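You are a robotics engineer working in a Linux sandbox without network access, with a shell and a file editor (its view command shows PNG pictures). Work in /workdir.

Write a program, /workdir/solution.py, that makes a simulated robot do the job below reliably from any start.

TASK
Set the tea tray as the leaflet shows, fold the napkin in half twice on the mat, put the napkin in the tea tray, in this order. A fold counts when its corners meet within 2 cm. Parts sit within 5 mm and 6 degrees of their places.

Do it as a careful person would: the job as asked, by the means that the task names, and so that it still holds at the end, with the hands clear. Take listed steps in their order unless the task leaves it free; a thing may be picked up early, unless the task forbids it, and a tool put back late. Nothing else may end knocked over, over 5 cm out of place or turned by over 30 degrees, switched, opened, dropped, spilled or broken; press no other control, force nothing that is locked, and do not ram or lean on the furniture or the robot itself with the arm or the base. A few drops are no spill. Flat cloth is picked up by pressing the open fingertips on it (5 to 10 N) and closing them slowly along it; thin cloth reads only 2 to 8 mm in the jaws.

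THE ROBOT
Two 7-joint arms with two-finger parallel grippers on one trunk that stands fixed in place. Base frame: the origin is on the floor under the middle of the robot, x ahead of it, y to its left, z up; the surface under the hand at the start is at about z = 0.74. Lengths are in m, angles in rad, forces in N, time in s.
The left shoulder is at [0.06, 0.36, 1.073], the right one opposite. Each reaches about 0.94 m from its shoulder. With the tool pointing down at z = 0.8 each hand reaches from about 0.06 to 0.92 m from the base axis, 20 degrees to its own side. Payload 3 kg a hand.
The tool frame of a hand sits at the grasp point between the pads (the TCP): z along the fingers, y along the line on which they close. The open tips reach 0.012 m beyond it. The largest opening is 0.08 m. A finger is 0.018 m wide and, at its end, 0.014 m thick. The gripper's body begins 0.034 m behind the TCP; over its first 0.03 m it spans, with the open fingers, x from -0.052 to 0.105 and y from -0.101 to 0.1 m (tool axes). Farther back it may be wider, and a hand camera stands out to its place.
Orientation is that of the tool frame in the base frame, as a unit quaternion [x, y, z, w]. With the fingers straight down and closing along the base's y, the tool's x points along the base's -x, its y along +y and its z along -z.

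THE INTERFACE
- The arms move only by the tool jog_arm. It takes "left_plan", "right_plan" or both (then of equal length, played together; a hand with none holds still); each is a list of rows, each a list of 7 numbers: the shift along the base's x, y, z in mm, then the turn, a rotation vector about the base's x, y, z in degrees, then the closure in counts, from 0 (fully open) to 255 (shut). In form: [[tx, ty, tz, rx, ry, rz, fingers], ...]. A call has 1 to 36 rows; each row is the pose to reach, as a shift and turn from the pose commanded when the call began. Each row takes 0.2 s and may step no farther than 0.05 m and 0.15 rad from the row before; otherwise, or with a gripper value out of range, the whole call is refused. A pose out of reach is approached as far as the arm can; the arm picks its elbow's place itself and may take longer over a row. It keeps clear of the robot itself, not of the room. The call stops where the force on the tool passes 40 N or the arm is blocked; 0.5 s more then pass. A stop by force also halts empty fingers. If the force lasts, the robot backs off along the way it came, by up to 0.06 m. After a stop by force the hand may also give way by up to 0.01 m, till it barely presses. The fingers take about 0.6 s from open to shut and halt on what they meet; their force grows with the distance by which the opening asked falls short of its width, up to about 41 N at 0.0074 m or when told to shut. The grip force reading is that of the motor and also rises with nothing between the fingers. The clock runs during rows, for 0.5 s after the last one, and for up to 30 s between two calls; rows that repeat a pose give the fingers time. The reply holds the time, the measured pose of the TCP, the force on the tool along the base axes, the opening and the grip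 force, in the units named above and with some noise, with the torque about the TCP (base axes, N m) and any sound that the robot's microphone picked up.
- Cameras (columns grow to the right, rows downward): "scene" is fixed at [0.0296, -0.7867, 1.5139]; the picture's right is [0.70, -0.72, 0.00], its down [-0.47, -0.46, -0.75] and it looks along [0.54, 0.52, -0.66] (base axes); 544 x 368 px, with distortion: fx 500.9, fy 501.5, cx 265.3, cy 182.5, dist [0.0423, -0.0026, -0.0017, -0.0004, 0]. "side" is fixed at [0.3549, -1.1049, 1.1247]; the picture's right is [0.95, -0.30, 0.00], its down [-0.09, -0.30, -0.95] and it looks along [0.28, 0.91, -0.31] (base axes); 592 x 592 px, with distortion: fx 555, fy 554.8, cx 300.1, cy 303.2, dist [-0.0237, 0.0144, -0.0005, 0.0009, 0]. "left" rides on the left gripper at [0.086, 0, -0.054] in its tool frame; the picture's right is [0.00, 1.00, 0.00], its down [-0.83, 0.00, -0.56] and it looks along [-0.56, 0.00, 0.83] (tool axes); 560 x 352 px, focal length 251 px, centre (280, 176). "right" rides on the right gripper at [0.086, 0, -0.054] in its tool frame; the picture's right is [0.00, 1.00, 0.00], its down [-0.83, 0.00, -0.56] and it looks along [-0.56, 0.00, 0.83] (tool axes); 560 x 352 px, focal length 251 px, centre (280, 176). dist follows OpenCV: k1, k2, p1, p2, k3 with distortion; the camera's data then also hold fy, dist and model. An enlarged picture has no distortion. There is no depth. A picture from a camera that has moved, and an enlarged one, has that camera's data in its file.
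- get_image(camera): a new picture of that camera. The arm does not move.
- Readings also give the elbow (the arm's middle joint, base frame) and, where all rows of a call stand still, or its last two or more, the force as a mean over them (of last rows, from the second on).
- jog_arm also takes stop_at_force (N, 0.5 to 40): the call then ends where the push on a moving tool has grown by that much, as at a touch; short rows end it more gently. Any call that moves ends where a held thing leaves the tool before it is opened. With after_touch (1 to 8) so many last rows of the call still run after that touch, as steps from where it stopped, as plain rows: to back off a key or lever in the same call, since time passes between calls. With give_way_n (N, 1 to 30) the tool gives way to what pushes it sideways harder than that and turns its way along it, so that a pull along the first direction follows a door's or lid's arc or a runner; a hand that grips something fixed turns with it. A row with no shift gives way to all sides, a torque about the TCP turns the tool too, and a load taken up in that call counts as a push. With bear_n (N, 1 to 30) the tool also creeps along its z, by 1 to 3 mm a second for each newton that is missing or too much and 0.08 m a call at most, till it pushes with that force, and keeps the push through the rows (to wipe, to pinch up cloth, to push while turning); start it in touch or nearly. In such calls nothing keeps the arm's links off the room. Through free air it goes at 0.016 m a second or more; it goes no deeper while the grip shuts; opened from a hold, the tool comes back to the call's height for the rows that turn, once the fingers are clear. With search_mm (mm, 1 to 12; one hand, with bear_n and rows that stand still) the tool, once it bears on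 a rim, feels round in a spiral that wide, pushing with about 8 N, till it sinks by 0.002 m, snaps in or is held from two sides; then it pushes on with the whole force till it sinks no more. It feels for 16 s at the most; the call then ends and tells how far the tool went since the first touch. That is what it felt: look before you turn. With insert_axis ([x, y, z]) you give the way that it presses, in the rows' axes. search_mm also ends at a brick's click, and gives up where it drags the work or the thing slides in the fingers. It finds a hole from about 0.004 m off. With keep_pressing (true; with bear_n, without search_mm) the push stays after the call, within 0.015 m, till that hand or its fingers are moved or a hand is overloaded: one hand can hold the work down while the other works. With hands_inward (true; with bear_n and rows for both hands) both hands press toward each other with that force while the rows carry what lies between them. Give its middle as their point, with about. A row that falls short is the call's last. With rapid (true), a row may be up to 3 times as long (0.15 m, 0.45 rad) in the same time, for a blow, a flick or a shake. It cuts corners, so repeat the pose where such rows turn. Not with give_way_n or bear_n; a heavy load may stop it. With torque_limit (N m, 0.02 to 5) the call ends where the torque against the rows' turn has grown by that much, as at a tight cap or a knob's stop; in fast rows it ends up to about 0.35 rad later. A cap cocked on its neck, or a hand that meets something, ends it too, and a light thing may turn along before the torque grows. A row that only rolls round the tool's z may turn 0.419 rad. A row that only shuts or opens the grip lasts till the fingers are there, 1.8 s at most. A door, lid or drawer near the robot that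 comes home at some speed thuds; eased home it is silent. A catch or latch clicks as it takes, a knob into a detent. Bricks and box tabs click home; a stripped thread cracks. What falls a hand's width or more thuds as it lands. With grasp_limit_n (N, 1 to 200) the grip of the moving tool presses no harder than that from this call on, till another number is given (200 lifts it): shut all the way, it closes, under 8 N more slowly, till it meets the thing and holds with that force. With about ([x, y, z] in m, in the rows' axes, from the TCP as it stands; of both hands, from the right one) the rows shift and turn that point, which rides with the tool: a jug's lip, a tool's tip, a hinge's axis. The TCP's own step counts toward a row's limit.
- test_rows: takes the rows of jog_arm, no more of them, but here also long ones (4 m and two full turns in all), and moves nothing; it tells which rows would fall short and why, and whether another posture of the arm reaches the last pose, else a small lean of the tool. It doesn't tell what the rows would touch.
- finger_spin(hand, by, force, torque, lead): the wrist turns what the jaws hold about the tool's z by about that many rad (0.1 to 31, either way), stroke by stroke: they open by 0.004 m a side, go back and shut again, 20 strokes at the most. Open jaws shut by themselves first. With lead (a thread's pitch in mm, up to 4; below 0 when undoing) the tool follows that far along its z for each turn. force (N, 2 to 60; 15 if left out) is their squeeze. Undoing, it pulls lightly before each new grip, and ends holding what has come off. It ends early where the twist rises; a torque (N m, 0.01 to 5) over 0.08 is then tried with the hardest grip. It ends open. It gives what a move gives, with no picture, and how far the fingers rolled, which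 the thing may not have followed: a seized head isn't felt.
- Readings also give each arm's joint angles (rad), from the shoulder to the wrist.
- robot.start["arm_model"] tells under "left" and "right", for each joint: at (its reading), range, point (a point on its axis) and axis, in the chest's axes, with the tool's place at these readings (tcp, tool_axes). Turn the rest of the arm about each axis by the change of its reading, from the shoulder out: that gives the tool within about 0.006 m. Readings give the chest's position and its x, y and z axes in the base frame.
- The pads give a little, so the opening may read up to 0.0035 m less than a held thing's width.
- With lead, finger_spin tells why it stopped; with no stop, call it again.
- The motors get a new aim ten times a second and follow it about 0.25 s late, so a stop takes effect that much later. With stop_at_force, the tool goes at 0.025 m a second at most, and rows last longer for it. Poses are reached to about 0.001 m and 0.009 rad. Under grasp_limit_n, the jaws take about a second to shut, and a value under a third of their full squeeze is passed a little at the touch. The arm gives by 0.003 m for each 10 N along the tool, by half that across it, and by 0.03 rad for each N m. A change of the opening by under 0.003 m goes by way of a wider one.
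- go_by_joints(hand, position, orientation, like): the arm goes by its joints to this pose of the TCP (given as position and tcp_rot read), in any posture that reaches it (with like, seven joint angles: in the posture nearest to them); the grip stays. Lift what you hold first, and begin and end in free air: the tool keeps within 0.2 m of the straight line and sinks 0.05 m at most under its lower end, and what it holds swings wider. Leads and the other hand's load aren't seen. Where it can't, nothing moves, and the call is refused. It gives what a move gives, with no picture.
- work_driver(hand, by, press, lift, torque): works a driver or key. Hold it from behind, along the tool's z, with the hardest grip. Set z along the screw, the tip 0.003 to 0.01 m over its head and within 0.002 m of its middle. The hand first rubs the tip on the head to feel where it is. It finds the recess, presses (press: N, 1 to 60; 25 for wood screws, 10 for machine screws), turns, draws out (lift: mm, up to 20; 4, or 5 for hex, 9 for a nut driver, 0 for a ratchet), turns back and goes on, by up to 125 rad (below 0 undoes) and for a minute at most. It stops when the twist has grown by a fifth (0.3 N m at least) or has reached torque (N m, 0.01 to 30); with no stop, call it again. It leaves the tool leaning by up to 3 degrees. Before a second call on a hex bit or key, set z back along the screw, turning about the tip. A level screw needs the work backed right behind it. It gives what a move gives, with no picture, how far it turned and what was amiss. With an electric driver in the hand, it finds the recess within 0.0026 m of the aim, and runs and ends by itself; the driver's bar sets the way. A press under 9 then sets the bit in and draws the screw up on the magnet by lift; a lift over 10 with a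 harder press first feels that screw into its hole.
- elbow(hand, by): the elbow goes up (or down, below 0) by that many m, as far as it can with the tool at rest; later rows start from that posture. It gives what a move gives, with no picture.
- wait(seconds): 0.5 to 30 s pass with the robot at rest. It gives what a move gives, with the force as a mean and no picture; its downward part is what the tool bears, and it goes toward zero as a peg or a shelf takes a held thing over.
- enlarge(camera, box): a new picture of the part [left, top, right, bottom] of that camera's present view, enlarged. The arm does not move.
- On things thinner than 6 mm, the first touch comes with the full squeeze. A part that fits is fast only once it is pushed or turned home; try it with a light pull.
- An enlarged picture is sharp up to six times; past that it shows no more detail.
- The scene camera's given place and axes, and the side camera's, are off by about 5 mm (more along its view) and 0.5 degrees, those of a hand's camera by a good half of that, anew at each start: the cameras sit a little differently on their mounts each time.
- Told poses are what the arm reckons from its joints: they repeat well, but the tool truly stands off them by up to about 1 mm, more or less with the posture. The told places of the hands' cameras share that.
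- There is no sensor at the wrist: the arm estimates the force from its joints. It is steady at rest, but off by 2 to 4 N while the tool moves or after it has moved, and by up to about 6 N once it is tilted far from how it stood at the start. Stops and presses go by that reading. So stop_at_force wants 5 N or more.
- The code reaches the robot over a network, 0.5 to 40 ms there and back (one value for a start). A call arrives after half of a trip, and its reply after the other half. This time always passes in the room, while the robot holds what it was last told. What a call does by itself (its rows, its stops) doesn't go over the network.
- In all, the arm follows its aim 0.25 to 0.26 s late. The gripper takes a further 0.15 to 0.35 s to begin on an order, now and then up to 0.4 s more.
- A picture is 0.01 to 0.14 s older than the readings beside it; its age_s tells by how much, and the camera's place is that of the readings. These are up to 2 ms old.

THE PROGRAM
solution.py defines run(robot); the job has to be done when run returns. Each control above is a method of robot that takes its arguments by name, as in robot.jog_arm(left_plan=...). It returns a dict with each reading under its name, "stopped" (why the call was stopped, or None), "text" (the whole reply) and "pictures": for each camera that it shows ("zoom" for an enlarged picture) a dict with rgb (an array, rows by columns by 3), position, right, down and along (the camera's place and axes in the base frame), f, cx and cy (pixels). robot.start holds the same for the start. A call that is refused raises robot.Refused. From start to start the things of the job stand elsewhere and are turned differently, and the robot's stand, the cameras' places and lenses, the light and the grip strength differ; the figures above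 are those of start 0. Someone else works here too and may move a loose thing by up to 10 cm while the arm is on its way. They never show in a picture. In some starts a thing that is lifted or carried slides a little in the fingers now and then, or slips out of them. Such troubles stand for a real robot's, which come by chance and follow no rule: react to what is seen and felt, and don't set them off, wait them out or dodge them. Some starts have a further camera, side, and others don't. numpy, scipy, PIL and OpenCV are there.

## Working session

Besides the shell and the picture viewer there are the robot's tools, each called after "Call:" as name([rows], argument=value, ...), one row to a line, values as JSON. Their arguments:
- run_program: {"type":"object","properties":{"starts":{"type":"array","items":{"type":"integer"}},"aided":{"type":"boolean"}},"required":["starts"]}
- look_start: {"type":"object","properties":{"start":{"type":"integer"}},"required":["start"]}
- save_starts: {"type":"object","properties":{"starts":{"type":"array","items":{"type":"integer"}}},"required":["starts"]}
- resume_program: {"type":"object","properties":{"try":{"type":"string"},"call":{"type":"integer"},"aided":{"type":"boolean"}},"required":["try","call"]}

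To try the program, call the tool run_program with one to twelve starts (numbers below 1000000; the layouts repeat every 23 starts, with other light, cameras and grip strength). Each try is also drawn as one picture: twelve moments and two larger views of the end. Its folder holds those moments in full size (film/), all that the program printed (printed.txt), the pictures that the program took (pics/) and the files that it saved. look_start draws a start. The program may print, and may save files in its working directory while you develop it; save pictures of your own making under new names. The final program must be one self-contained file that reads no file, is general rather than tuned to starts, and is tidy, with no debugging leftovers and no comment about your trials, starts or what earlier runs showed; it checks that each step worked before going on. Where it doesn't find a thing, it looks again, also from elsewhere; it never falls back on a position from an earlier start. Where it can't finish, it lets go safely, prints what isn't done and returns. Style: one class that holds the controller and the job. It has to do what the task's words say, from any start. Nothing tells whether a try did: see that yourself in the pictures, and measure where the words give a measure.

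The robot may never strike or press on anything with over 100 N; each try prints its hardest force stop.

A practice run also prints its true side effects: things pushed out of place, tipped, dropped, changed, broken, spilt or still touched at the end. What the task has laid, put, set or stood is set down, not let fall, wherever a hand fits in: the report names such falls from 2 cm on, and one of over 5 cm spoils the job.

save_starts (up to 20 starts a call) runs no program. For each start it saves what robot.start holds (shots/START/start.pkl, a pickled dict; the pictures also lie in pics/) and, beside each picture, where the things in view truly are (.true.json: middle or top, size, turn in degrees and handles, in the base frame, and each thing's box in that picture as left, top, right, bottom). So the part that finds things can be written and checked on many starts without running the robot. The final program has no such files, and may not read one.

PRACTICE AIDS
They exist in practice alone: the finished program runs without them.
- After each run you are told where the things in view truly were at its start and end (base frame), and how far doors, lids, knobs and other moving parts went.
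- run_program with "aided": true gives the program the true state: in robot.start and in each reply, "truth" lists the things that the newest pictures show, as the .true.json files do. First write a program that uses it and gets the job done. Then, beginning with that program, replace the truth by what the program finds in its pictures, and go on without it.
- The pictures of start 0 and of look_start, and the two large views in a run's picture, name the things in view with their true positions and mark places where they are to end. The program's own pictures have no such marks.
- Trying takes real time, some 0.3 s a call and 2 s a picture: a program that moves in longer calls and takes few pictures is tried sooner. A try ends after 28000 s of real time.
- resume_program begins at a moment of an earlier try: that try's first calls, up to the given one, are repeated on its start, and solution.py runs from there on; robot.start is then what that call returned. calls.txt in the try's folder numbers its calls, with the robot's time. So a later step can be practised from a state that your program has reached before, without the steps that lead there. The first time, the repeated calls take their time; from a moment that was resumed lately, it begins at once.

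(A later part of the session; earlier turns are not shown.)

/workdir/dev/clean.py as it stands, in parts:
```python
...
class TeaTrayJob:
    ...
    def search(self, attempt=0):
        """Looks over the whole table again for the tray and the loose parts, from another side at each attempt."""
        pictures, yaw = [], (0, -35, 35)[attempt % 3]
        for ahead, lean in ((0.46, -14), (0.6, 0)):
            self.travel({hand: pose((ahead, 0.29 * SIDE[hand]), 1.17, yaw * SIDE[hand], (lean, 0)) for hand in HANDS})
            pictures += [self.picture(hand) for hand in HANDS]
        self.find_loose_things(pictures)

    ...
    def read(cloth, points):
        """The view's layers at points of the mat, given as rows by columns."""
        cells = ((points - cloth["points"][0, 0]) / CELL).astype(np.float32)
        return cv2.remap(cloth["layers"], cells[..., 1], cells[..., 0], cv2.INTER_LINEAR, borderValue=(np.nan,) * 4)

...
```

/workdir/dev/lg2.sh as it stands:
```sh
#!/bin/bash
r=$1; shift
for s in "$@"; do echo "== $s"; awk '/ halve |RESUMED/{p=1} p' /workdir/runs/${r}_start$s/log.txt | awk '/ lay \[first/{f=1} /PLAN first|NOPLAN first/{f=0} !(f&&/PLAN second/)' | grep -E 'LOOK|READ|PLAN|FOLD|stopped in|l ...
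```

```bash
cd /workdir/dev; ./lg2.sh 109 46 47 48 50 | sed -E 's/ d[0-9]+,[0-9]+,[0-9]+( z\S+)?( [^R]|$)/\2/; s/ true .*\]\]\]//' | awk '/^==/{printf "\n%s\n",$0;next}{printf "%s | ",$0}' | sed -E 's/ p[0-9]+ / /g; s/ +/ /g' | fold -w 4000
```

```text
== 46
 halve | 213 .25 (- .94 - -) rope:-0.25 | 285 .42 (- .79 - -) triangle:0.00 | 323 - (.59 .76 .60 -) sheet:0.98 | 356 .83 (.92 .96 .76 .74) S | 375 .92 (.58 .97 .95 .78) S | 393 .95 (.61 .97 .98 .71) unhook S | 406 .99 (.65 .98 .97 .62) unhook S | 419 .99 (.74 .98 .96 .89) S | 438 1.01 (.96 .98 .97 .90) first:0.35 | 486 .52 d4,5,338 READ [[-1,-1],[0,-2],[1,-1]] w [1,2] [0.99 .98] S | 499 .52 d6,9,338 READ [[-4,3],[-6,1],[0,-2]] w [-1,5] [0.98 .98] second:0.12 | 556 .28 z[1,5,2,0] READ [[-6,5],[-14,5],[-17,0]] w [16,6] [0.97 .99] est24 T[[[-18,9],[-21,9],[3,1],[9,8]]] S | 567 .28 z[1,4,2,1] READ [[-5,2],[-8,2],[-11,0]] w [9,15] [0.98 .99] est26 T[[[-10,8],[-13,9],[2,1],[21,7]]] S | 577 .27 z[1,1,1,1] READ [[-4,0],[-5,0],[-5,0]] w [7,21] [0.97 .99] est27 T[[[-4,4],[-7,6],[2,0],[28,4]]] S | 588 .28 z[1,5,2,1] READ [[-5,4],[-10,4],[-15,0]] w [15,4] [0.98 .99] est21 T[[[-17,8],[-19,9],[1,1],[12,8]]] drag:0.31 | 614 .28 z[1,5,2,1] READ [[-5,3],[-12,3],[-14,0]] w [13,9] [0.98 .99] est23 T[[[-18,9],[-18,11],[1,3],[9,5]]] S | 625 .27 z[1,1,1,1] READ [[-3,0],[-5,0],[-7,0]] w [3,14] [0.96 .99] est22 T[[[-7,6],[-8,8],[3,1],[20,1]]] reopen | 631 .27 z[1,1,1,1] READ [[-2,2],[-4,2],[-7,0]] w [1,12] [0.98 .99] est20 T[[[-7,8],[-8,10],[2,3],[19,3]]] S | 644 .29 (.86 - .52 -) rope:0.11 halve | 682 - (- .66 .64 -) triangle:0.04 | 719 .45 (- - .95 -) S | 733 .57 (.55 .69 .96 -) sheet:0.34 | 767 .61 (- .56 .54 -) sheet:2.02 | 805 .67 (.71 - - -) square:4.29 | 857 .74 (- .66 - .70) S | 875 .80 (.59 .85 - .77) S | 899 .83 (.69 .93 .61 .80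) S | 920 .90 (.58 .92 .54 .84) Fl S | 937 .85 (.69 .65 .53 .81) square:0.70 | 996 .85 (- .59 .61 -) S | 1018 .84 (.89 .85 .90 -) S | 1037 .81 (.76 .83 .93 -) S | 1056 .81 (.88 .98 .90 -) unhook S | 1074 .89 (.84 .97 .89 .74) square:-0.13 | 1119 .88 (- .74 .89 .80) S | 1138 .95 (.70 .97 .89 .85) S | 1155 1.00 (- .98 .89 .92) unhook S | 1169 1.00 (.72 .98 .89 .82) unhook S | 1182 .96 (- .98 .86 .88) S | 1200 1.00 (- .98 .91 .85) unhook S | 1212 1.00 (.69 .98 .92 .86) unhook S | 1224 .96 (- .98 .87 .84) S | 1242 1.01 (.97 .93 .83 -) square:0.27 FlError('cap')Error('cap') | | 
== 47
 halve | 187 .30 (- .91 - .58) rope:-0.06 | 230 .35 (- - .67 -) rope:0.75 | 272 .34 (- .66 .98 -) rope:-0.36 | 310 .45 (.63 .96 - -) rope:-0.32 | 367 .47 (- .97 - -) triangle:0.01 | 403 .46 (- .94 - -) S | 418 .59 (.73 .90 .78 -) sheet:0.42 | 460 .86 (- .88 .49 .96) d250,281,439x S | 478 .83 (- .91 .80 .98) d249,275,425xxxx S | 492 .93 (- .85 .83 .92) unhook S | 506 .95 (.85 .87 .85 .92) S | 525 1.00 (.85 .94 .89 .97) first:0.93 | 567 .52 d8,8,337 READ [[-1,0],[-1,1],[-1,0]] w [3,-2] [0.99 .94] S | 581 .51 d8,11,336 READ [[-1,1],[-3,1],[-5,-1]] w [5,-1] [0.98 .93] S | 593 .51 d9,13,336 READ [[0,1],[-9,0],[-6,-1]] w [2,-3] [0.99 .94] second:-0.02 | 634 .28 z[2,6,1,1] READ [[-3,6],[-11,6],[-14,0]] w [12,11] [0.98 1. ] est27 T[[[-13,16],[-16,19],[1,-1],[30,17]]] S | 644 .28 z[1,4,1,1] READ [[-1,6],[-4,6],[-5,0]] w [12,20] [0.98 .99] est27 T[[[-2,15],[-7,17],[1,-1],[41,16]]] S | 654 .28 z[1,6,1,1] READ [[-5,10],[-13,9],[-13,-1]] w [15,8] [0.99 .99] est25 T[[[-14,19],[-14,19],[1,-2],[29,19]]] S | 663 .28 z[1,3,1,1] READ [[-2,9],[-6,9],[-5,0]] w [10,15] [0.98 1. ] est25 T[[[-5,19],[-6,19],[1,-2],[37,19]]] drag:0.06 | 690 .28 z[1,4,1,1] READ [[-5,3],[-14,2],[-15,-1]] w [2,4] [0.97 .99] est20 T[[[-16,1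],[-14,14],[2,-1],[21,-4]]] S | 700 .27 z[1,2,1,1] READ [[-1,2],[-3,2],[-4,0]] w [6,13] [0.96 1. ] est18 T[[[-3,1],[-3,13],[1,-2],[33,-4]]] stow drag:1.20 | 735 .29 z[4,12,5,4] READ [[-9,5],[-20,-10],[-19,-15]] w [9,16] [0.97 .99] est38 T[[[-16,-4],[-17,11],[1,-1],[11,-17]]] S | 744 .29 z[4,12,5,4] READ [[-9,6],[-20,-8],[-19,-13]] w [7,18] [0.98 .99] est39 T[[[-17,-4],[-17,12],[0,-1],[10,-16]]] S | 756 .29 z[4,12,5,4] READ [[-8,5],[-20,-7],[-19,-12]] w [12,15] [0.99 .99] est36 T[[[-18,-3],[-19,12],[-1,-1],[10,-15]]] S | 774 .28 z[4,16,5,3] READ [[-8,5],[-18,3],[-15,-2]] w [9,16] [0.99 .99] est30 T[[[-14,0],[-14,14],[-1,0],[19,-6]]] S | 788 .27 z[4,21,5,3] READ [[-5,4],[-10,1],[-7,-3]] w [10,14] [0.92 .99] est22 T[[[-5,-2],[-6,18],[1,0],[25,-5]]] S | 798 .28 z[5,14,5,4] READ [[-5,2],[-12,2],[-13,-1]] w [12,15] [0.95 .99] est28 T[[[-8,1],[-14,15],[1,0],[22,-3]]] reopen | 799 .27 z[5,14,5,4] READ [[-5,2],[-12,2],[-14,0]] w [11,12] [0.97 .99] est26 T[[[-7,2],[-13,15],[2,1],[23,-2]]] S | 813 .28 (.69 .83 .78 .56) rope:1.50 halve | 861 .31 (- - .77 -) rope:0- | 899 .29 (.53 .77 .95 -) NOPLAN sheet 1 rope:-0.24 | 954 .35 (- .58 .62 -) rope:1.43 | 984 .22 (- - .56 .65) rope:1.42 | 1024 - (- .86 - -) rope:0.07 | 1061 .41 (.82 .83 .74 -) rope:0.16 | 1117 .21 (- - - -) rope:1.42 | 1156 .19 (- - .50 -) rope:1.46 | 1198 .29 (.83 .86 - -) rope:0.10 | 1246 .42 (- .94 .63 -) NOPLAN sheet 1 triangle:0.01 -> pinch FalseError('cap')Error('cap') | | 
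== 48
 halve | 264 .30 (- - - -) rope:0.17 | 309 .31 (- .73 - -) rope:0.50 | 352 .37 (- .80 .88 -) sheet:0.80 | 404 .50 (- .52 - .97) rope:-0.39 | 479 .57 (- .77 .54 -) sheet:2.90 Fl Fl Fl . the left upper arm leant on something,up to 45 N / (left hand): the arm was blocked (upper arm on something outside) . the left upper arm le | 524 .20 (- .76 - -) NOPLAN rope 4 rope:0.37 | 573 .32 (- - - -) rope:0.25 | 603 - (.70 .97 - -) NOPLAN sheet 1 rope:-0- | 636 .32 (.62 - - -) triangle:0.00 | 673 .51 (- - .79 -) S | 685 .66 (.61 .80 - .71) square:2.25 Fr | 737 .44 (- - .80 .63) rope:0.22 | 772 .31 (- - - -) triangle:0.01 | 811 .48 (- .51 - .64) S | 824 .55 (.75 - .91 .75) sheet:0.94 | 879 .77 (.87 .70 .76 .65) d258,268,434x S | 898 .85 (.93 - .96 -) S | 921 .87 (.95 - .95 -) S | 935 .87 (.91 - .88 .56) S | 955 .82 (.93 - .76 .89) square:0.63 | 991 .87 (.84 .63 .98 .86) S | 1012 .96 (.91 .75 .96 .91) S | 1036 .99 (.94 .77 .95 .93) unhook S | 1052 .97 (.87 .61 .97 .90) unhook S | 1066 1.03 (.91 .77 .98 .94) first:1.23 | 1112 .52 d11,19,336 READ [[0,0],[2,1],[1,1]] w [3,11] [0.89 .98] S | 1125 .52 d10,12,340 READ [[1,0],[1,1],[1,1]] w [2,0] [0.89 .98] S | 1141 .52 d9,16,337 READ [[0,3],[-2,4],[0,1]] w [10,2] [0.94 .98] S | 1156 .51 d10,20,336 READ [[-1,10],[-12,9],[1,-1]] w [3,2] [0.95 .98] S | 1168 .52 d9,15,336 READ [[-3,2],[-8,1],[0,-1]] w [-3,4] [0.96 .98] second:0.13 | 1211 .28 z[1,16,2,1] READ [[-2,2],[-8,-8],[-18,-10]] w [21,3] [0.99 .98] est23 T[[[15,-9],[3,9],[-19,-1],[-9,8]]] S | 1222 .28 z[1,15,1,1] READ [[0,1],[-1,2],[-7,1]] w [26,30] [0.99 .97] est37 T[[[32,-3],[6,9],[-6,5],[5,14]]] S | 1232 .28 z[1,16,1,1] READ [[-4,4],[-11,4],[-19,0]] w [20,0] [0.99 .97] est19 T[[[9,1],[3,9],[-18,5],[-17,18]]] S | 1242 .28 z[1,15,1,1] READ [[-1,3],[-7,4],[-12,1]] w [25,25] [0.99 .97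] est38 T[[[28,1],[6,9],[-11,6],[-2,19]]] drag:0.11 | 1267 .28 z[1,16,1,1] READ [[-1,3],[-6,1],[-13,-1]] w [14,11] [0.99 .97] est24 T[[[16,-6],[4,7],[-12,4],[-9,12]]] S | 1280 .28 z[1,15,1,1] READ [[-1,3],[-3,3],[-6,0]] w [22,29] [0.99 .97] est36 T[[[27,-7],[5,8],[-6,2],[1,11]]] reopen | 1283 .28 z[1,15,1,1] READ [[0,2],[-1,2],[-4,0]] w [23,31] [0.99 .98] est35 T[[[29,-4],[7,10],[-4,5],[3,14]]] S | 1298 .31 (.61 .83 .62 .56) rope:-0.20 halveError('cap')Error('cap') | | 
== 50
 halve | 194 .32 (- .97 - .70) sheet:0.72 -> pinch False | 267 .31 (- - - .95) rope:1.38 | 306 .21 (.62 .83 .63 -) rope:0.16 | 349 .28 (- - .88 -) rope:-0.22 | 404 .28 (.57 .53 .53 -) rope:1.35 | 444 .35 (- - .69 .57) rope:0.73 | 484 .30 (- .70 - -) rope:0.62 | 530 .47 (- .97 - .56) triangle:0.00 | 565 .42 (.68 .76 - -) rope:0- | 603 .34 (- - - -) triangle:0.01 | 641 .51 (.72 .97 - -) S | 657 .72 (- .75 .97 .83) Fl Fl S | 677 .68 (- .91 .87 .82) square:0.48 | 725 .96 (- .51 - .90) S | 745 1.01 (- .53 .84 .91) unhookxxx S | 763 1.00 (- .81 .96 .85) unhookx S | 778 1.00 (- .80 .94 .87) S | 796 1.01 (.93 .84 .96 .88) first:1.00 | 840 .52 d5,11,334 READ [[3,2],[1,-1],[0,-3]] w [2,3] [0.95 .97] S | 853 .51 d11,19,334 READ [[2,2],[-5,-3],[-1,-5]] w [5,1] [0.94 .95] S | 864 .51 d13,22,334 READ [[0,2],[-9,-5],[-3,-7]] w [0,-3] [0.95 .95] second:-0.02 | 915 .27 z[3,0,2,3] READ [[2,9],[-5,12],[-16,3]] w [11,-4] [0.98 .98] est20 T[[[1,1],[18,29],[-16,10],[-18,18]]] S | 925 .27 z[1,0,1,3] READ [[-1,6],[-4,8],[-13,1]] w [13,11] [0.98 .99] est27 T[[[0,2],[31,29],[-5,11],[-15,20]]] S | 935 .27 z[1,1,1,1] READ [[1,5],[-2,7],[-3,2]] w [12,23] [0.98 .99] est28 T[[[1,1],[40,28],[4,9],[-9,19]]] S | 945 .28 z[1,1,1,3] READ [[1,8],[-4,10],[-16,2]] w [17,0] [0.99 .98] est22 T[[[0,2],[23,31],[-13,13],[-20,20]]] drag:0.11 |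 973 .27 z[2,1,1,3] READ [[1,3],[-12,5],[-17,2]] w [9,0] [0.98 .99] est19 T[[[0,2],[20,23],[-14,5],[-19,15]]] S | 987 .27 z[1,1,1,1] READ [[1,4],[-5,4],[-4,1]] w [5,13] [0.98 .99] est19 T[[[0,2],[33,21],[-1,2],[-11,14]]] reopen | 989 .27 z[1,1,1,1] READ [[1,3],[-5,3],[-4,1]] w [7,12] [0.98 .99] est17 T[[[1,3],[34,22],[0,3],[-11,15]]] S | 1005 .29 (- - .91 -) rope:-0.19 halve | 1037 .37 (.93 .93 - -) triangle:0.00 | 1082 .46 (- - .56 -) S | 1095 .59 (.61 - - .70) sheet:2.14 | 1181 .38 (- - - -) rope:1- | 1218 .33 (- - - -) rope:1.38 | 1260 .37 (- - - -) rope:1.38 | 1298 .32 (- - - -) rope:1.37Error('cap')Error('cap') | | 
```

```bash
cd /workdir/dev; cat > lg3.sh <<'E'
#!/bin/bash
./lg2.sh "$@" | sed -E 's/ d[0-9]+,[0-9]+,[0-9]+( z\S+)?( [^R]|x|$)/\2/; s/ true .*\]\]\]//; s/ z\[[^]]*\]//; s/ \[[0-9. ]+\]//; s/ . the (left|right) (upper arm|forearm) leant.*/ LEANT/' | awk '/^==/{printf "\n%s\n",$0;next}{printf "%s|",$0}' | sed -E 's/ p[0-9]+ / /g; s/ +/ /g; s/(:-?[0-9]\.[0-9])[0-9]/\1/g; s/READ //g; s/\[\[/[/g; s/\]\]+/]/g; s/\],\[/;/g; s/Error\(.cap.\)//g'
E
chmod +x lg3.sh; ./lg3.sh 109 51 54 57 59 60 63 66 67
cat > sec.py <<'E'
import re,glob,sys,ast,numpy as np
for d in sorted(sum((glob.glob(f'/workdir/runs/{r}_*') for r in sys.argv[1:]),[])):
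    L=open(d+'/log.txt').read().split('\n'); rd=None
    for i,l in enumerate(L):
        m=re.search(r'READ (\[\[.*?\]\]) w (\[.*?\])',l)
        if m and 'est' not in l: rd=m
        if re.search(r' lay \[second',l):
            blk=[]
            for k in L[i+1:]:
                blk.append(k)
                if 'READ' in k: break
            t='\n'.join(blk); pl=re.search(r'PLAN second cost \S+ site \[(.*?)\](.*)',t); e=re.search(r'READ (\[\[.*?\]\]) w (\[.*?\]).*est(\d+) true (.*)',t)
            if not pl or not e: continue
            ws=[re.findall(r'([lr])\[[^]]*\] F\[[^]]*\] w(\S+)',k) for k in blk if ' g' in k and 'touch' not in k and 'F[' in k]
            T=np.array(ast.literal_eval(e[4])[1])
            print(d[-11:],ast.literal_eval(rd[1])[1],re.findall(r'([lr]) \[.*?\] \S+ (t\S+)',pl[2]),[' '.join(f'{h}{1000*float(w):.1f}' for h,w in x) for x in ws],'RG' if 'regrip' in t else '',sorted(T[:,0].tolist()),np.ptp(T[:,1]) if len(T) else '','sh',ast.literal_eval(e[1])[0][0])
E
python3 sec.py 098 100 109 | tr -d "'"
```

```text
== 51
 halve|237 .26 (- - - -) rope:1.4|277 .26 (.65 .78 .66 -) rope:0.2|317 .35 (.68 .81 .63 .64) sheet:1.9|362 .48 (.78 - - .93) sheet:0.6|398 .66 (.80 .69 - .91) square:3.7|441 .66 (.53 .73 - .78) square:2.9|484 .75 (.78 .68 .65 .95)x S|507 .87 (.93 .66 - .94) S|529 .94 (.97 .91 - .97) unhook S|541 .93 (.96 .92 .65 .94) unhook S|561 1.01 (.93 .88 .74 .91) S|579 1.01 (.92 .92 .91 .94) first:1.0|623 .52 d4,6,336 [-2,2;-1,1;0,0] w [4,4] S|637 .51 d1,5,332 [-1,4;-6,3;0,0] w [2,2] second:0.5|713 .26 [-1,0;-1,-2;-1,-1] w [2,7] est9 T[[0,2;1,2;-2,-2;5,9] stow drag:1.0|749 .26 [0,-3;-1,-3;-6,0] w [8,-1] est6 T[[-9,6;-7,6;-4,7;-7,6] drag:4.8|779 .26 [-1,-4;-2,-5;-4,-1] w [-16,6] est10 T[[-6,0;-3,0;-2,-3;-4,0] NOPLAN drag [0.584,0.3292,-149.7135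]|783 .26 [-1,-3;-2,-4;-4,-1] w [-12,4] est9 T[[-5,0;-2,1;-1,-2;-3,1] NOPLAN drag [0.5817,0.327,-150.9693]|787 .26 [-1,-3;-2,-4;-4,-1] w [-14,5] est9 T[[-5,1;-2,2;-1,-1;-3,2] NOPLAN drag [0.5812,0.3269,-150.781]|791 .26 [-1,-3;-2,-4;-4,-1] w [-13,5] est9 T[[-4,0;-2,1;-1,-2;-3,1] NOPLAN drag [0.5817,0.3269,-150.8204]|795 .26 [-1,-3;-2,-5;-4,-1] w [-12,5] est9 T[[-5,1;-2,2;-1,-1;-3,1] reopen|797 .26 [-1,-3;-2,-4;-3,-2] w [-18,6] est10 T[[-3,2;0,3;1,0;-1,3] S|816 .24 (.96 .83 .92 -) rope:-0.2 halve|858 .33 (- - .56 -) triangle:0.0|896 .36 (- .62 - -) triangle:0.0|938 .35 (- - .82 -) rope:0.2|972 .25 (- - .51 -) triangle:0.0|1013 .46 (- .86 .65 -) S|1030 .54 (- .67 - -) sheet:1.5|1115 .52 (- - - .79) triangle:0.0|1158 .46 (- - - .80) S|1174 .58 (.57 - - -) sheet:2.5|1214 .70 (.96 - .57 -) S|1237 .81 (.84 .69 - .79)xxxx S|1255 .90 (.92 .68 - .79) S|1273 .95 (.95 .92 - .98) unhookx S|1287 .99 (.85 .90 .53 .97) S||
== 54
 halve|225 .28 (- - - .97) rope:-0.4|263 - (.67 .81 .59 -) NOPLAN sheet 1 rope:0.0|345 .48 (- .97 - -) triangle:0.0|384 .46 (.65 - .79 .63) S|397 .56 (- .71 .96 -) sheet:0.5|441 .76 (- - .89 .94) S|462 .72 (- - - .94) S|485 .82 (.67 .74 .94 .88) NOPLAN square 4 sheet:0.6|531 .68 (- .59 .88 -) square:1.2|606 .90 (.67 .51 .75 .67) S|625 .96 (.51 .61 .90 .93) S|644 1.02 (.82 .68 .86 .97) unhookx S|665 1.04 (.78 .83 .95 .97)xxxx S|679 1.02 (.86 .80 .97 .96) S|698 1.04 (.83 .88 .96 .97) first:1.0|740 .53 d4,8,335 [0,0;-1,-3;-1,-3] w [3,5] S|752 .52 d3,5,334 [0,0;-6,-3;-3,-3] w [2,3] second:-0.0|817 .27 [0,-2;0,-13;1,-10] w [26,10] est15 T[[-1,-4;-1,-3;14,-6;8,-6] stow drag:0.8|851 .27 [1,-2;3,-13;1,-11] w [19,16] est20 T[[3,-3;-1,-3;12,-15;10,-9] S|865 .27 [1,-2;2,-3;1,-1] w [16,14] est14 T[[3,-4;0,-3;12,-16;11,-9]DONE||
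== 57
 halve|194 .28 (.86 .50 - -) rope:-0.0|233 .44 (- - .58 .90) triangle:0.0|276 .43 (- - .87 -) S|290 .56 (- .95 .85 .85) sheet:0.1|359 .68 (- .68 .66 .61) square:6.7 Fl|406 .86 (.55 .74 - -) S|428 .90 (.84 .60 .94 .85) S|444 .95 (.96 .63 .96 .93) unhookxxx S|466 .94 (.96 .57 .92 .89) unhook S|479 .92 (- .88 .95 -) square:1.4|534 .93 (.63 .93 .96 -) S|552 .94 (.74 .92 .96 .72) S|568 .99 (.76 .94 .98 .66) first:0.2|615 .52 d4,10,336 [1,6;1,7;1,1] w [7,6] S|628 .52 d9,15,335 [-2,14;-9,13;0,-1] w [6,-2] S|638 .52 d5,9,335 [-3,4;-7,3;0,-1] w [-1,-1] second:0.1|686 .26 [1,-4;-1,-8;0,-4] w [4,12] est13 T[[4,-4;-3,-4;1,1;14,9] stow drag:0.8|720 .28 [-2,-4;-6,-26;-9,-23] w [5,8] est29 T[[-4,-26;-12,-17;1,2;7,-22] S|733 .27 [-1,-4;-4,-25;-9,-21] w [6,7] est27 T[[-3,-25;-12,-16;2,1;7,-22] S|746 .27 [-2,-4;-9,-19;-10,-15] w [8,8] est23 T[[7,-12;-8,-5;2,3;9,-12] S|755 .26 [-2,-4;-5,-9;-9,-5] w [8,9] est18 T[[12,0;-3,7;3,6;22,-4] S|765 .26 [0,-4;-8,-6;-8,-2] w [9,9] est17 T[[15,3;1,9;4,9;25,-1]DONE||
== 59
 halve|250 .30 (- - - .95) rope:-0.4|302 .48 (.66 .90 - -) triangle:0.0|340 .48 (- - .64 -) S|353 .57 (- - - -) sheet:3.6 -> pinch False|415 .57 (- .95 - -)x sheet:1.3 LEANT|456 .76 (.84 - .66 .69)xxxx S|470 .93 (.98 .91 .88 .60) unhookxxxx S|489 .87 (.96 .93 .72 -)xxx S|507 .84 (.98 .95 .67 .52) NOPLAN square 4 sheet:3.3|577 .38 (- .53 - -) rope:1.3|612 .46 (- .95 .77 -) sheet:1.8 LEANT|687 .42 (- .84 - .68) rope:0.1 -> pinch False|753 .45 (- .86 - -) rope:1.3|784 .32 (.68 - .69 -) rope:0.5|819 .38 (.90 .82 - -) NOPLAN sheet 1 rope:-0.1|855 .38 (- .62 .73 -) rope:0.5|898 .46 (.88 - - -) rope:0.0|937 .34 (.93 - .58 -) rope:-0.2|970 - (- .72 - -) triangle:0.0|1011 .69 (.63 .95 .81 -) square:3.3|1051 .61 (.66 .94 .85 .56) sheet:0.4 Fr|1087 .84 (- - .70 .60)xxxx S|1104 .89 (.82 .65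 .85 .79)xxxx S|1121 .99 (.97 .83 .90 .92)xxx S|1136 1.02 (.97 .82 .94 .94) NOPLAN first 8 recentrexxxxxx S|1159 1.00 (.95 .81 .89 .85)xxx S|1174 1.02 (.97 .85 .94 .89) NOPLAN first 8 recentrex S|1193 .87 (.96 .84 .60 .79) NOPLAN square 4 sheet:6.0|1235 .70 (.58 .74 - -)x S|1256 .84 (.54 .85 - -)xxx S|1275 .92 (.63 .88 - .91)xxx S|1293 .91 (.91 .88 - .93) unhookxx S||
== 60
 halve|214 .26 (- .97 - -) rope:-0.3|251 .39 (- - .65 -) triangle:0.0|302 .38 (- .81 .87 -) sheet:0.6|360 .63 (- .79 - .79) sheet:1.8|400 .67 (- .93 .92 -) square:1.0|449 .84 (.64 .71 .87 .95) S|469 .82 (.55 .92 .81 .96) S|487 .98 (- .94 .86 .98) unhook S|510 .88 (- .97 .87 .81) unhookx S|526 .96 (.65 .96 .91 .76) S|544 .97 (.77 .97 .92 .72) unhook S|563 .97 (.82 .94 .94 .93) S|583 1.02 (.88 .93 .98 .97) first:0.2|627 .52 d3,4,337 [-1,0;-1,1;1,1] w [-2,5] S|639 .52 d3,9,337 [-2,1;-6,0;0,-1] w [0,5] second:0.1|692 .26 [0,-1;0,-1;0,0] w [19,15] est15 T[[-2,-4;2,-1;10,-1;8,-2] S|704 .26 [0,1;-4,1;-4,0] w [15,0] est5 T[[-9,-1;3,0;1,2;-1,1] stow drag:0.7|749 .26 [1,-2;0,-2;0,0] w [21,12] est13 T[[-5,1;0,0;4,1;2,2] drag:1.3 Fr|780 .26 [1,-1;1,-2;0,-1] w [10,12] est13 T[[-4,-2;2,-2;3,-2;2,-1]DONE||
== 63
 halve|220 .28 (- - .93 .59) rope:-0.3|265 .28 (- - - -) rope:1.3|301 .22 (- - .70 -) rope:1.3|345 .33 (- .61 .56 -) triangle:0.0|393 .24 (- .68 - -) rope:1.2|429 .32 (.65 - - -) rope:1.3|465 .46 (- - .61 -) triangle:0.0|536 .47 (- - .91 -) S|551 .45 (- - .84 -) rope:0.0|586 .36 (.66 .73 - -) NOPLAN sheet 1 triangle:0.0|618 .49 (- - .85 -) S|637 .56 (- .61 .92 -) sheet:0.8|719 .70 (- .76 .86 -) S|743 .83 (- .81 .92 .64) S|763 .90 (- .89 .93 .77) unhookx S|775 .94 (- .89 .93 .95) unhook S|791 .92 (- .76 .93 .94) square:0.6 Fr|831 .95 (.80 .57 - .96)xxx S|847 1.00 (.83 .79 - .96) unhook S|857 1.00 (.77 .75 - .95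) unhook S|870 .96 (.67 .78 .74 .92) S|892 1.02 (.94 .88 .96 .97) first:1.7|935 .51 d12,20,335 [1,0;1,-2;3,-1] w [5,-6] S|947 .51 d13,20,334 [2,3;0,2;2,-1] w [8,8] S|960 .50 d14,20,333 [1,9;-9,8;2,-1] w [13,9] S|973 .50 d10,20,334 [1,3;-7,2;2,-2] w [10,10] S|985 .50 d9,10,335 [1,2;-7,0;-2,-2] w [7,-8] second:0.1|1066 .31 d29,57,193 none reopen|1068 .30 d29,57,193 none halve|1069 .30 (.76 - .96 .54) rope:-0.4|1102 .37 (.68 - .85 -) sheet:0.9|1151 .66 (.94 - .82 -) sheet:1.6 Fr LEANT|1201 .69 (- .79 .79 -) square:4.2|1275 .77 (.74 - .94 .65) S|1299 .72 (.77 - .90 .85)xxxxx S||
== 66
 halve|223 .30 (.96 - - -) rope:-0.3|260 .35 (- .63 .55 -) triangle:-0.0|309 .51 (.54 - .91 -) S|325 .64 (- .84 .93 -) sheet:0.3|411 .74 (- - - .95) S|431 .80 (- .95 .83 .79) unhook Fr S|447 .81 (.81 .85 - .96) square:0.3|495 .97 (- .86 .92 .80) S|517 .98 (.62 .86 .94 .80) S|538 1.00 (.76 .91 .95 .96) first:0.8|581 .52 d10,13,340 [0,0;0,0;1,0] w [2,-2] S|594 .52 d6,19,338 [-1,0;-8,-2;-5,-3] w [8,0] second:0.0|631 .27 [-1,-3;-3,-11;-3,-8] w [12,13] est18 T[[6,-9;-1,-4;0,-1;30,17] S|641 .27 [-2,0;-6,0;-9,-1] w [13,5] est16 T[[-3,0;-7,4;1,-1;21,25] S|651 .27 [-1,-1;-3,-3;-3,-1] w [12,13] est16 T[[2,-1;-2,3;0,0;27,24] stow drag:0.4|681 .27 [-5,-3;-8,-14;-10,-11] w [-7,4] est18 T[[-6,-9;-9,1;1,2;5,-5] S|693 .27 [-4,-2;-8,-13;-9,-10] w [-3,5] est18 T[[-6,-10;-9,2;0,1;5,-6] S|706 .27 [-3,-2;-9,-12;-10,-10] w [-6,6] est19 T[[-7,-9;-9,2;0,1;4,-6] S|719 .27 [-1,-1;-9,-12;-10,-10] w [-6,4] est18 T[[-7,-9;-10,2;0,0;4,-5]DONE||
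== 67
 halve|237 .29 (- .65 - .75) rope:0.3|272 .39 (.85 .75 - -) NOPLAN sheet 2 triangle:0.2|312 .58 (- .87 .96 -) S|326 .73 (.79 .94 .96 -) S|348 .74 (.81 .87 .96 -)xxxx S|363 .85 (.78 .91 .89 .75) square:4.5|399 .99 (.97 .57 - .76) S|419 1.00 (.98 .59 .93 .78)xxx S|435 1.01 (.98 .67 .92 .79) unhook S|449 .97 (.95 .72 .94 .63) unhookxxxxxxxxxx recentre S|465 .99 (.97 - .85 .74)xxxx S|479 1.04 (.98 .92 .94 .96) first:1.2|523 .52 d4,15,336 [1,0;0,-3;2,-2] w [3,-2] S|535 .52 d6,15,336 [0,0;-1,-3;1,-3] w [9,5] S|547 .52 d10,16,336 [-7,3;-13,-6;0,-9] w [-1,12] S|560 .52 d5,10,337 [-6,3;-13,0;-2,-3] w [-1,-5] second:0.2|608 .27 [1,-6;-1,-17;-1,-11] w [17,19] est22 T[[-3,-13;1,-1;21,-14;4,-4] S|618 .27 [0,1;-5,1;-14,0] w [18,9] est23 T[[-16,2;1,0;6,-1;-11,10] S|628 .27 [2,-1;0,-2;-4,-1] w [14,15] est20 T[[-8,0;1,-1;17,-2;-1,8] S|638 .27 [1,1;-5,1;-14,0] w [22,-1] est16 T[[-18,4;1,0;6,2;-12,11] stow drag:0.4|672 .27 [0,-1;-4,-6;-4,-6] w [14,10] est16 T[[-15,1;2,-1;4,-7;-11,1] S|688 .27 [0,-1;-4,-5;-4,-4] w [12,7] est13 T[[-14,1;2,-1;5,-7;-11,1]DONE||100_start52 [-12, -2] [(r, t4), (l, t16)] [l0.0 r1.6, l6.8]  [-1, -1, 7, 13] 37 sh -11
100_start55 [-10, 4] [(r, t4), (l, t16)] [l2.2 r7.0, l2.6] RG [-19, -19, 0, 8] 34 sh -19
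100_start55 [-9, -4] [(r, t4), (l, t16)] [l8.6 r1.6, l2.8] RG [0, 6, 23, 25] 24 sh 2
100_start58 [-11, 4] [(r, t-4), (l, t16)] [l0.0 r7.5, l6.2 r7.8]  [-1, 0, 9, 20] 18 sh -2
100_start65 [-12, -5] [(l, t20), (r, t16)] [l0.0 r7.6, r2.5, l7.6] RG [1, 5, 16, 22] 16 sh 1
109_start46 [-6, 1] [(r, t4), (l, t16)] [l1.9 r7.2, l2.3, l2.7] RG [-21, -18, 3, 9] 8 sh -6
109_start47 [-9, 0] [(l, t12), (r, t16)] [l3.3 r1.9, r2.6] RG [-16, -13, 1, 30] 20 sh -3
109_start48 [-8, 1] [(l, t12), (r, t11)] [l3.2 r2.0, r2.8] RG [-19, -9, 3, 15] 18 sh -2
109_start50 [-9, -5] [(l, t12), (r, t16)] [l2.3 r2.3, r4.9] RG [-18, -16, 1, 18] 28 sh 2
109_start51 [-6, 3] [(r, t12), (l, t16)] [l1.9 r3.0, l1.9, l8.1] RG [-2, 0, 1, 5] 11 sh -1
109_start54 [-6, -3] [(l, t4), (r, t21)] [l1.8 r2.2, r1.9, r2.7] RG [-1, -1, 8, 14] 3 sh 0
109_start57 [-7, 3] [(r, t-4), (l, t21)] [l2.4 r7.1, l3.1]  [-3, 1, 4, 14] 13 sh 1
109_start60 [-6, 0] [(r, t4), (l, t21)] [l4.4 r1.6, l4.4] RG [-2, 2, 8, 10] 3 sh 0
109_start66 [-8, -2] [(l, t12), (r, t21)] [l6.0 r2.6]  [-1, 0, 6, 30] 26 sh -1
109_start67 [-13, 0] [(l, t4), (r, t11)] [l7.2 r2.3, r2.9] RG [-3, 1, 4, 21] 13 sh 1
```

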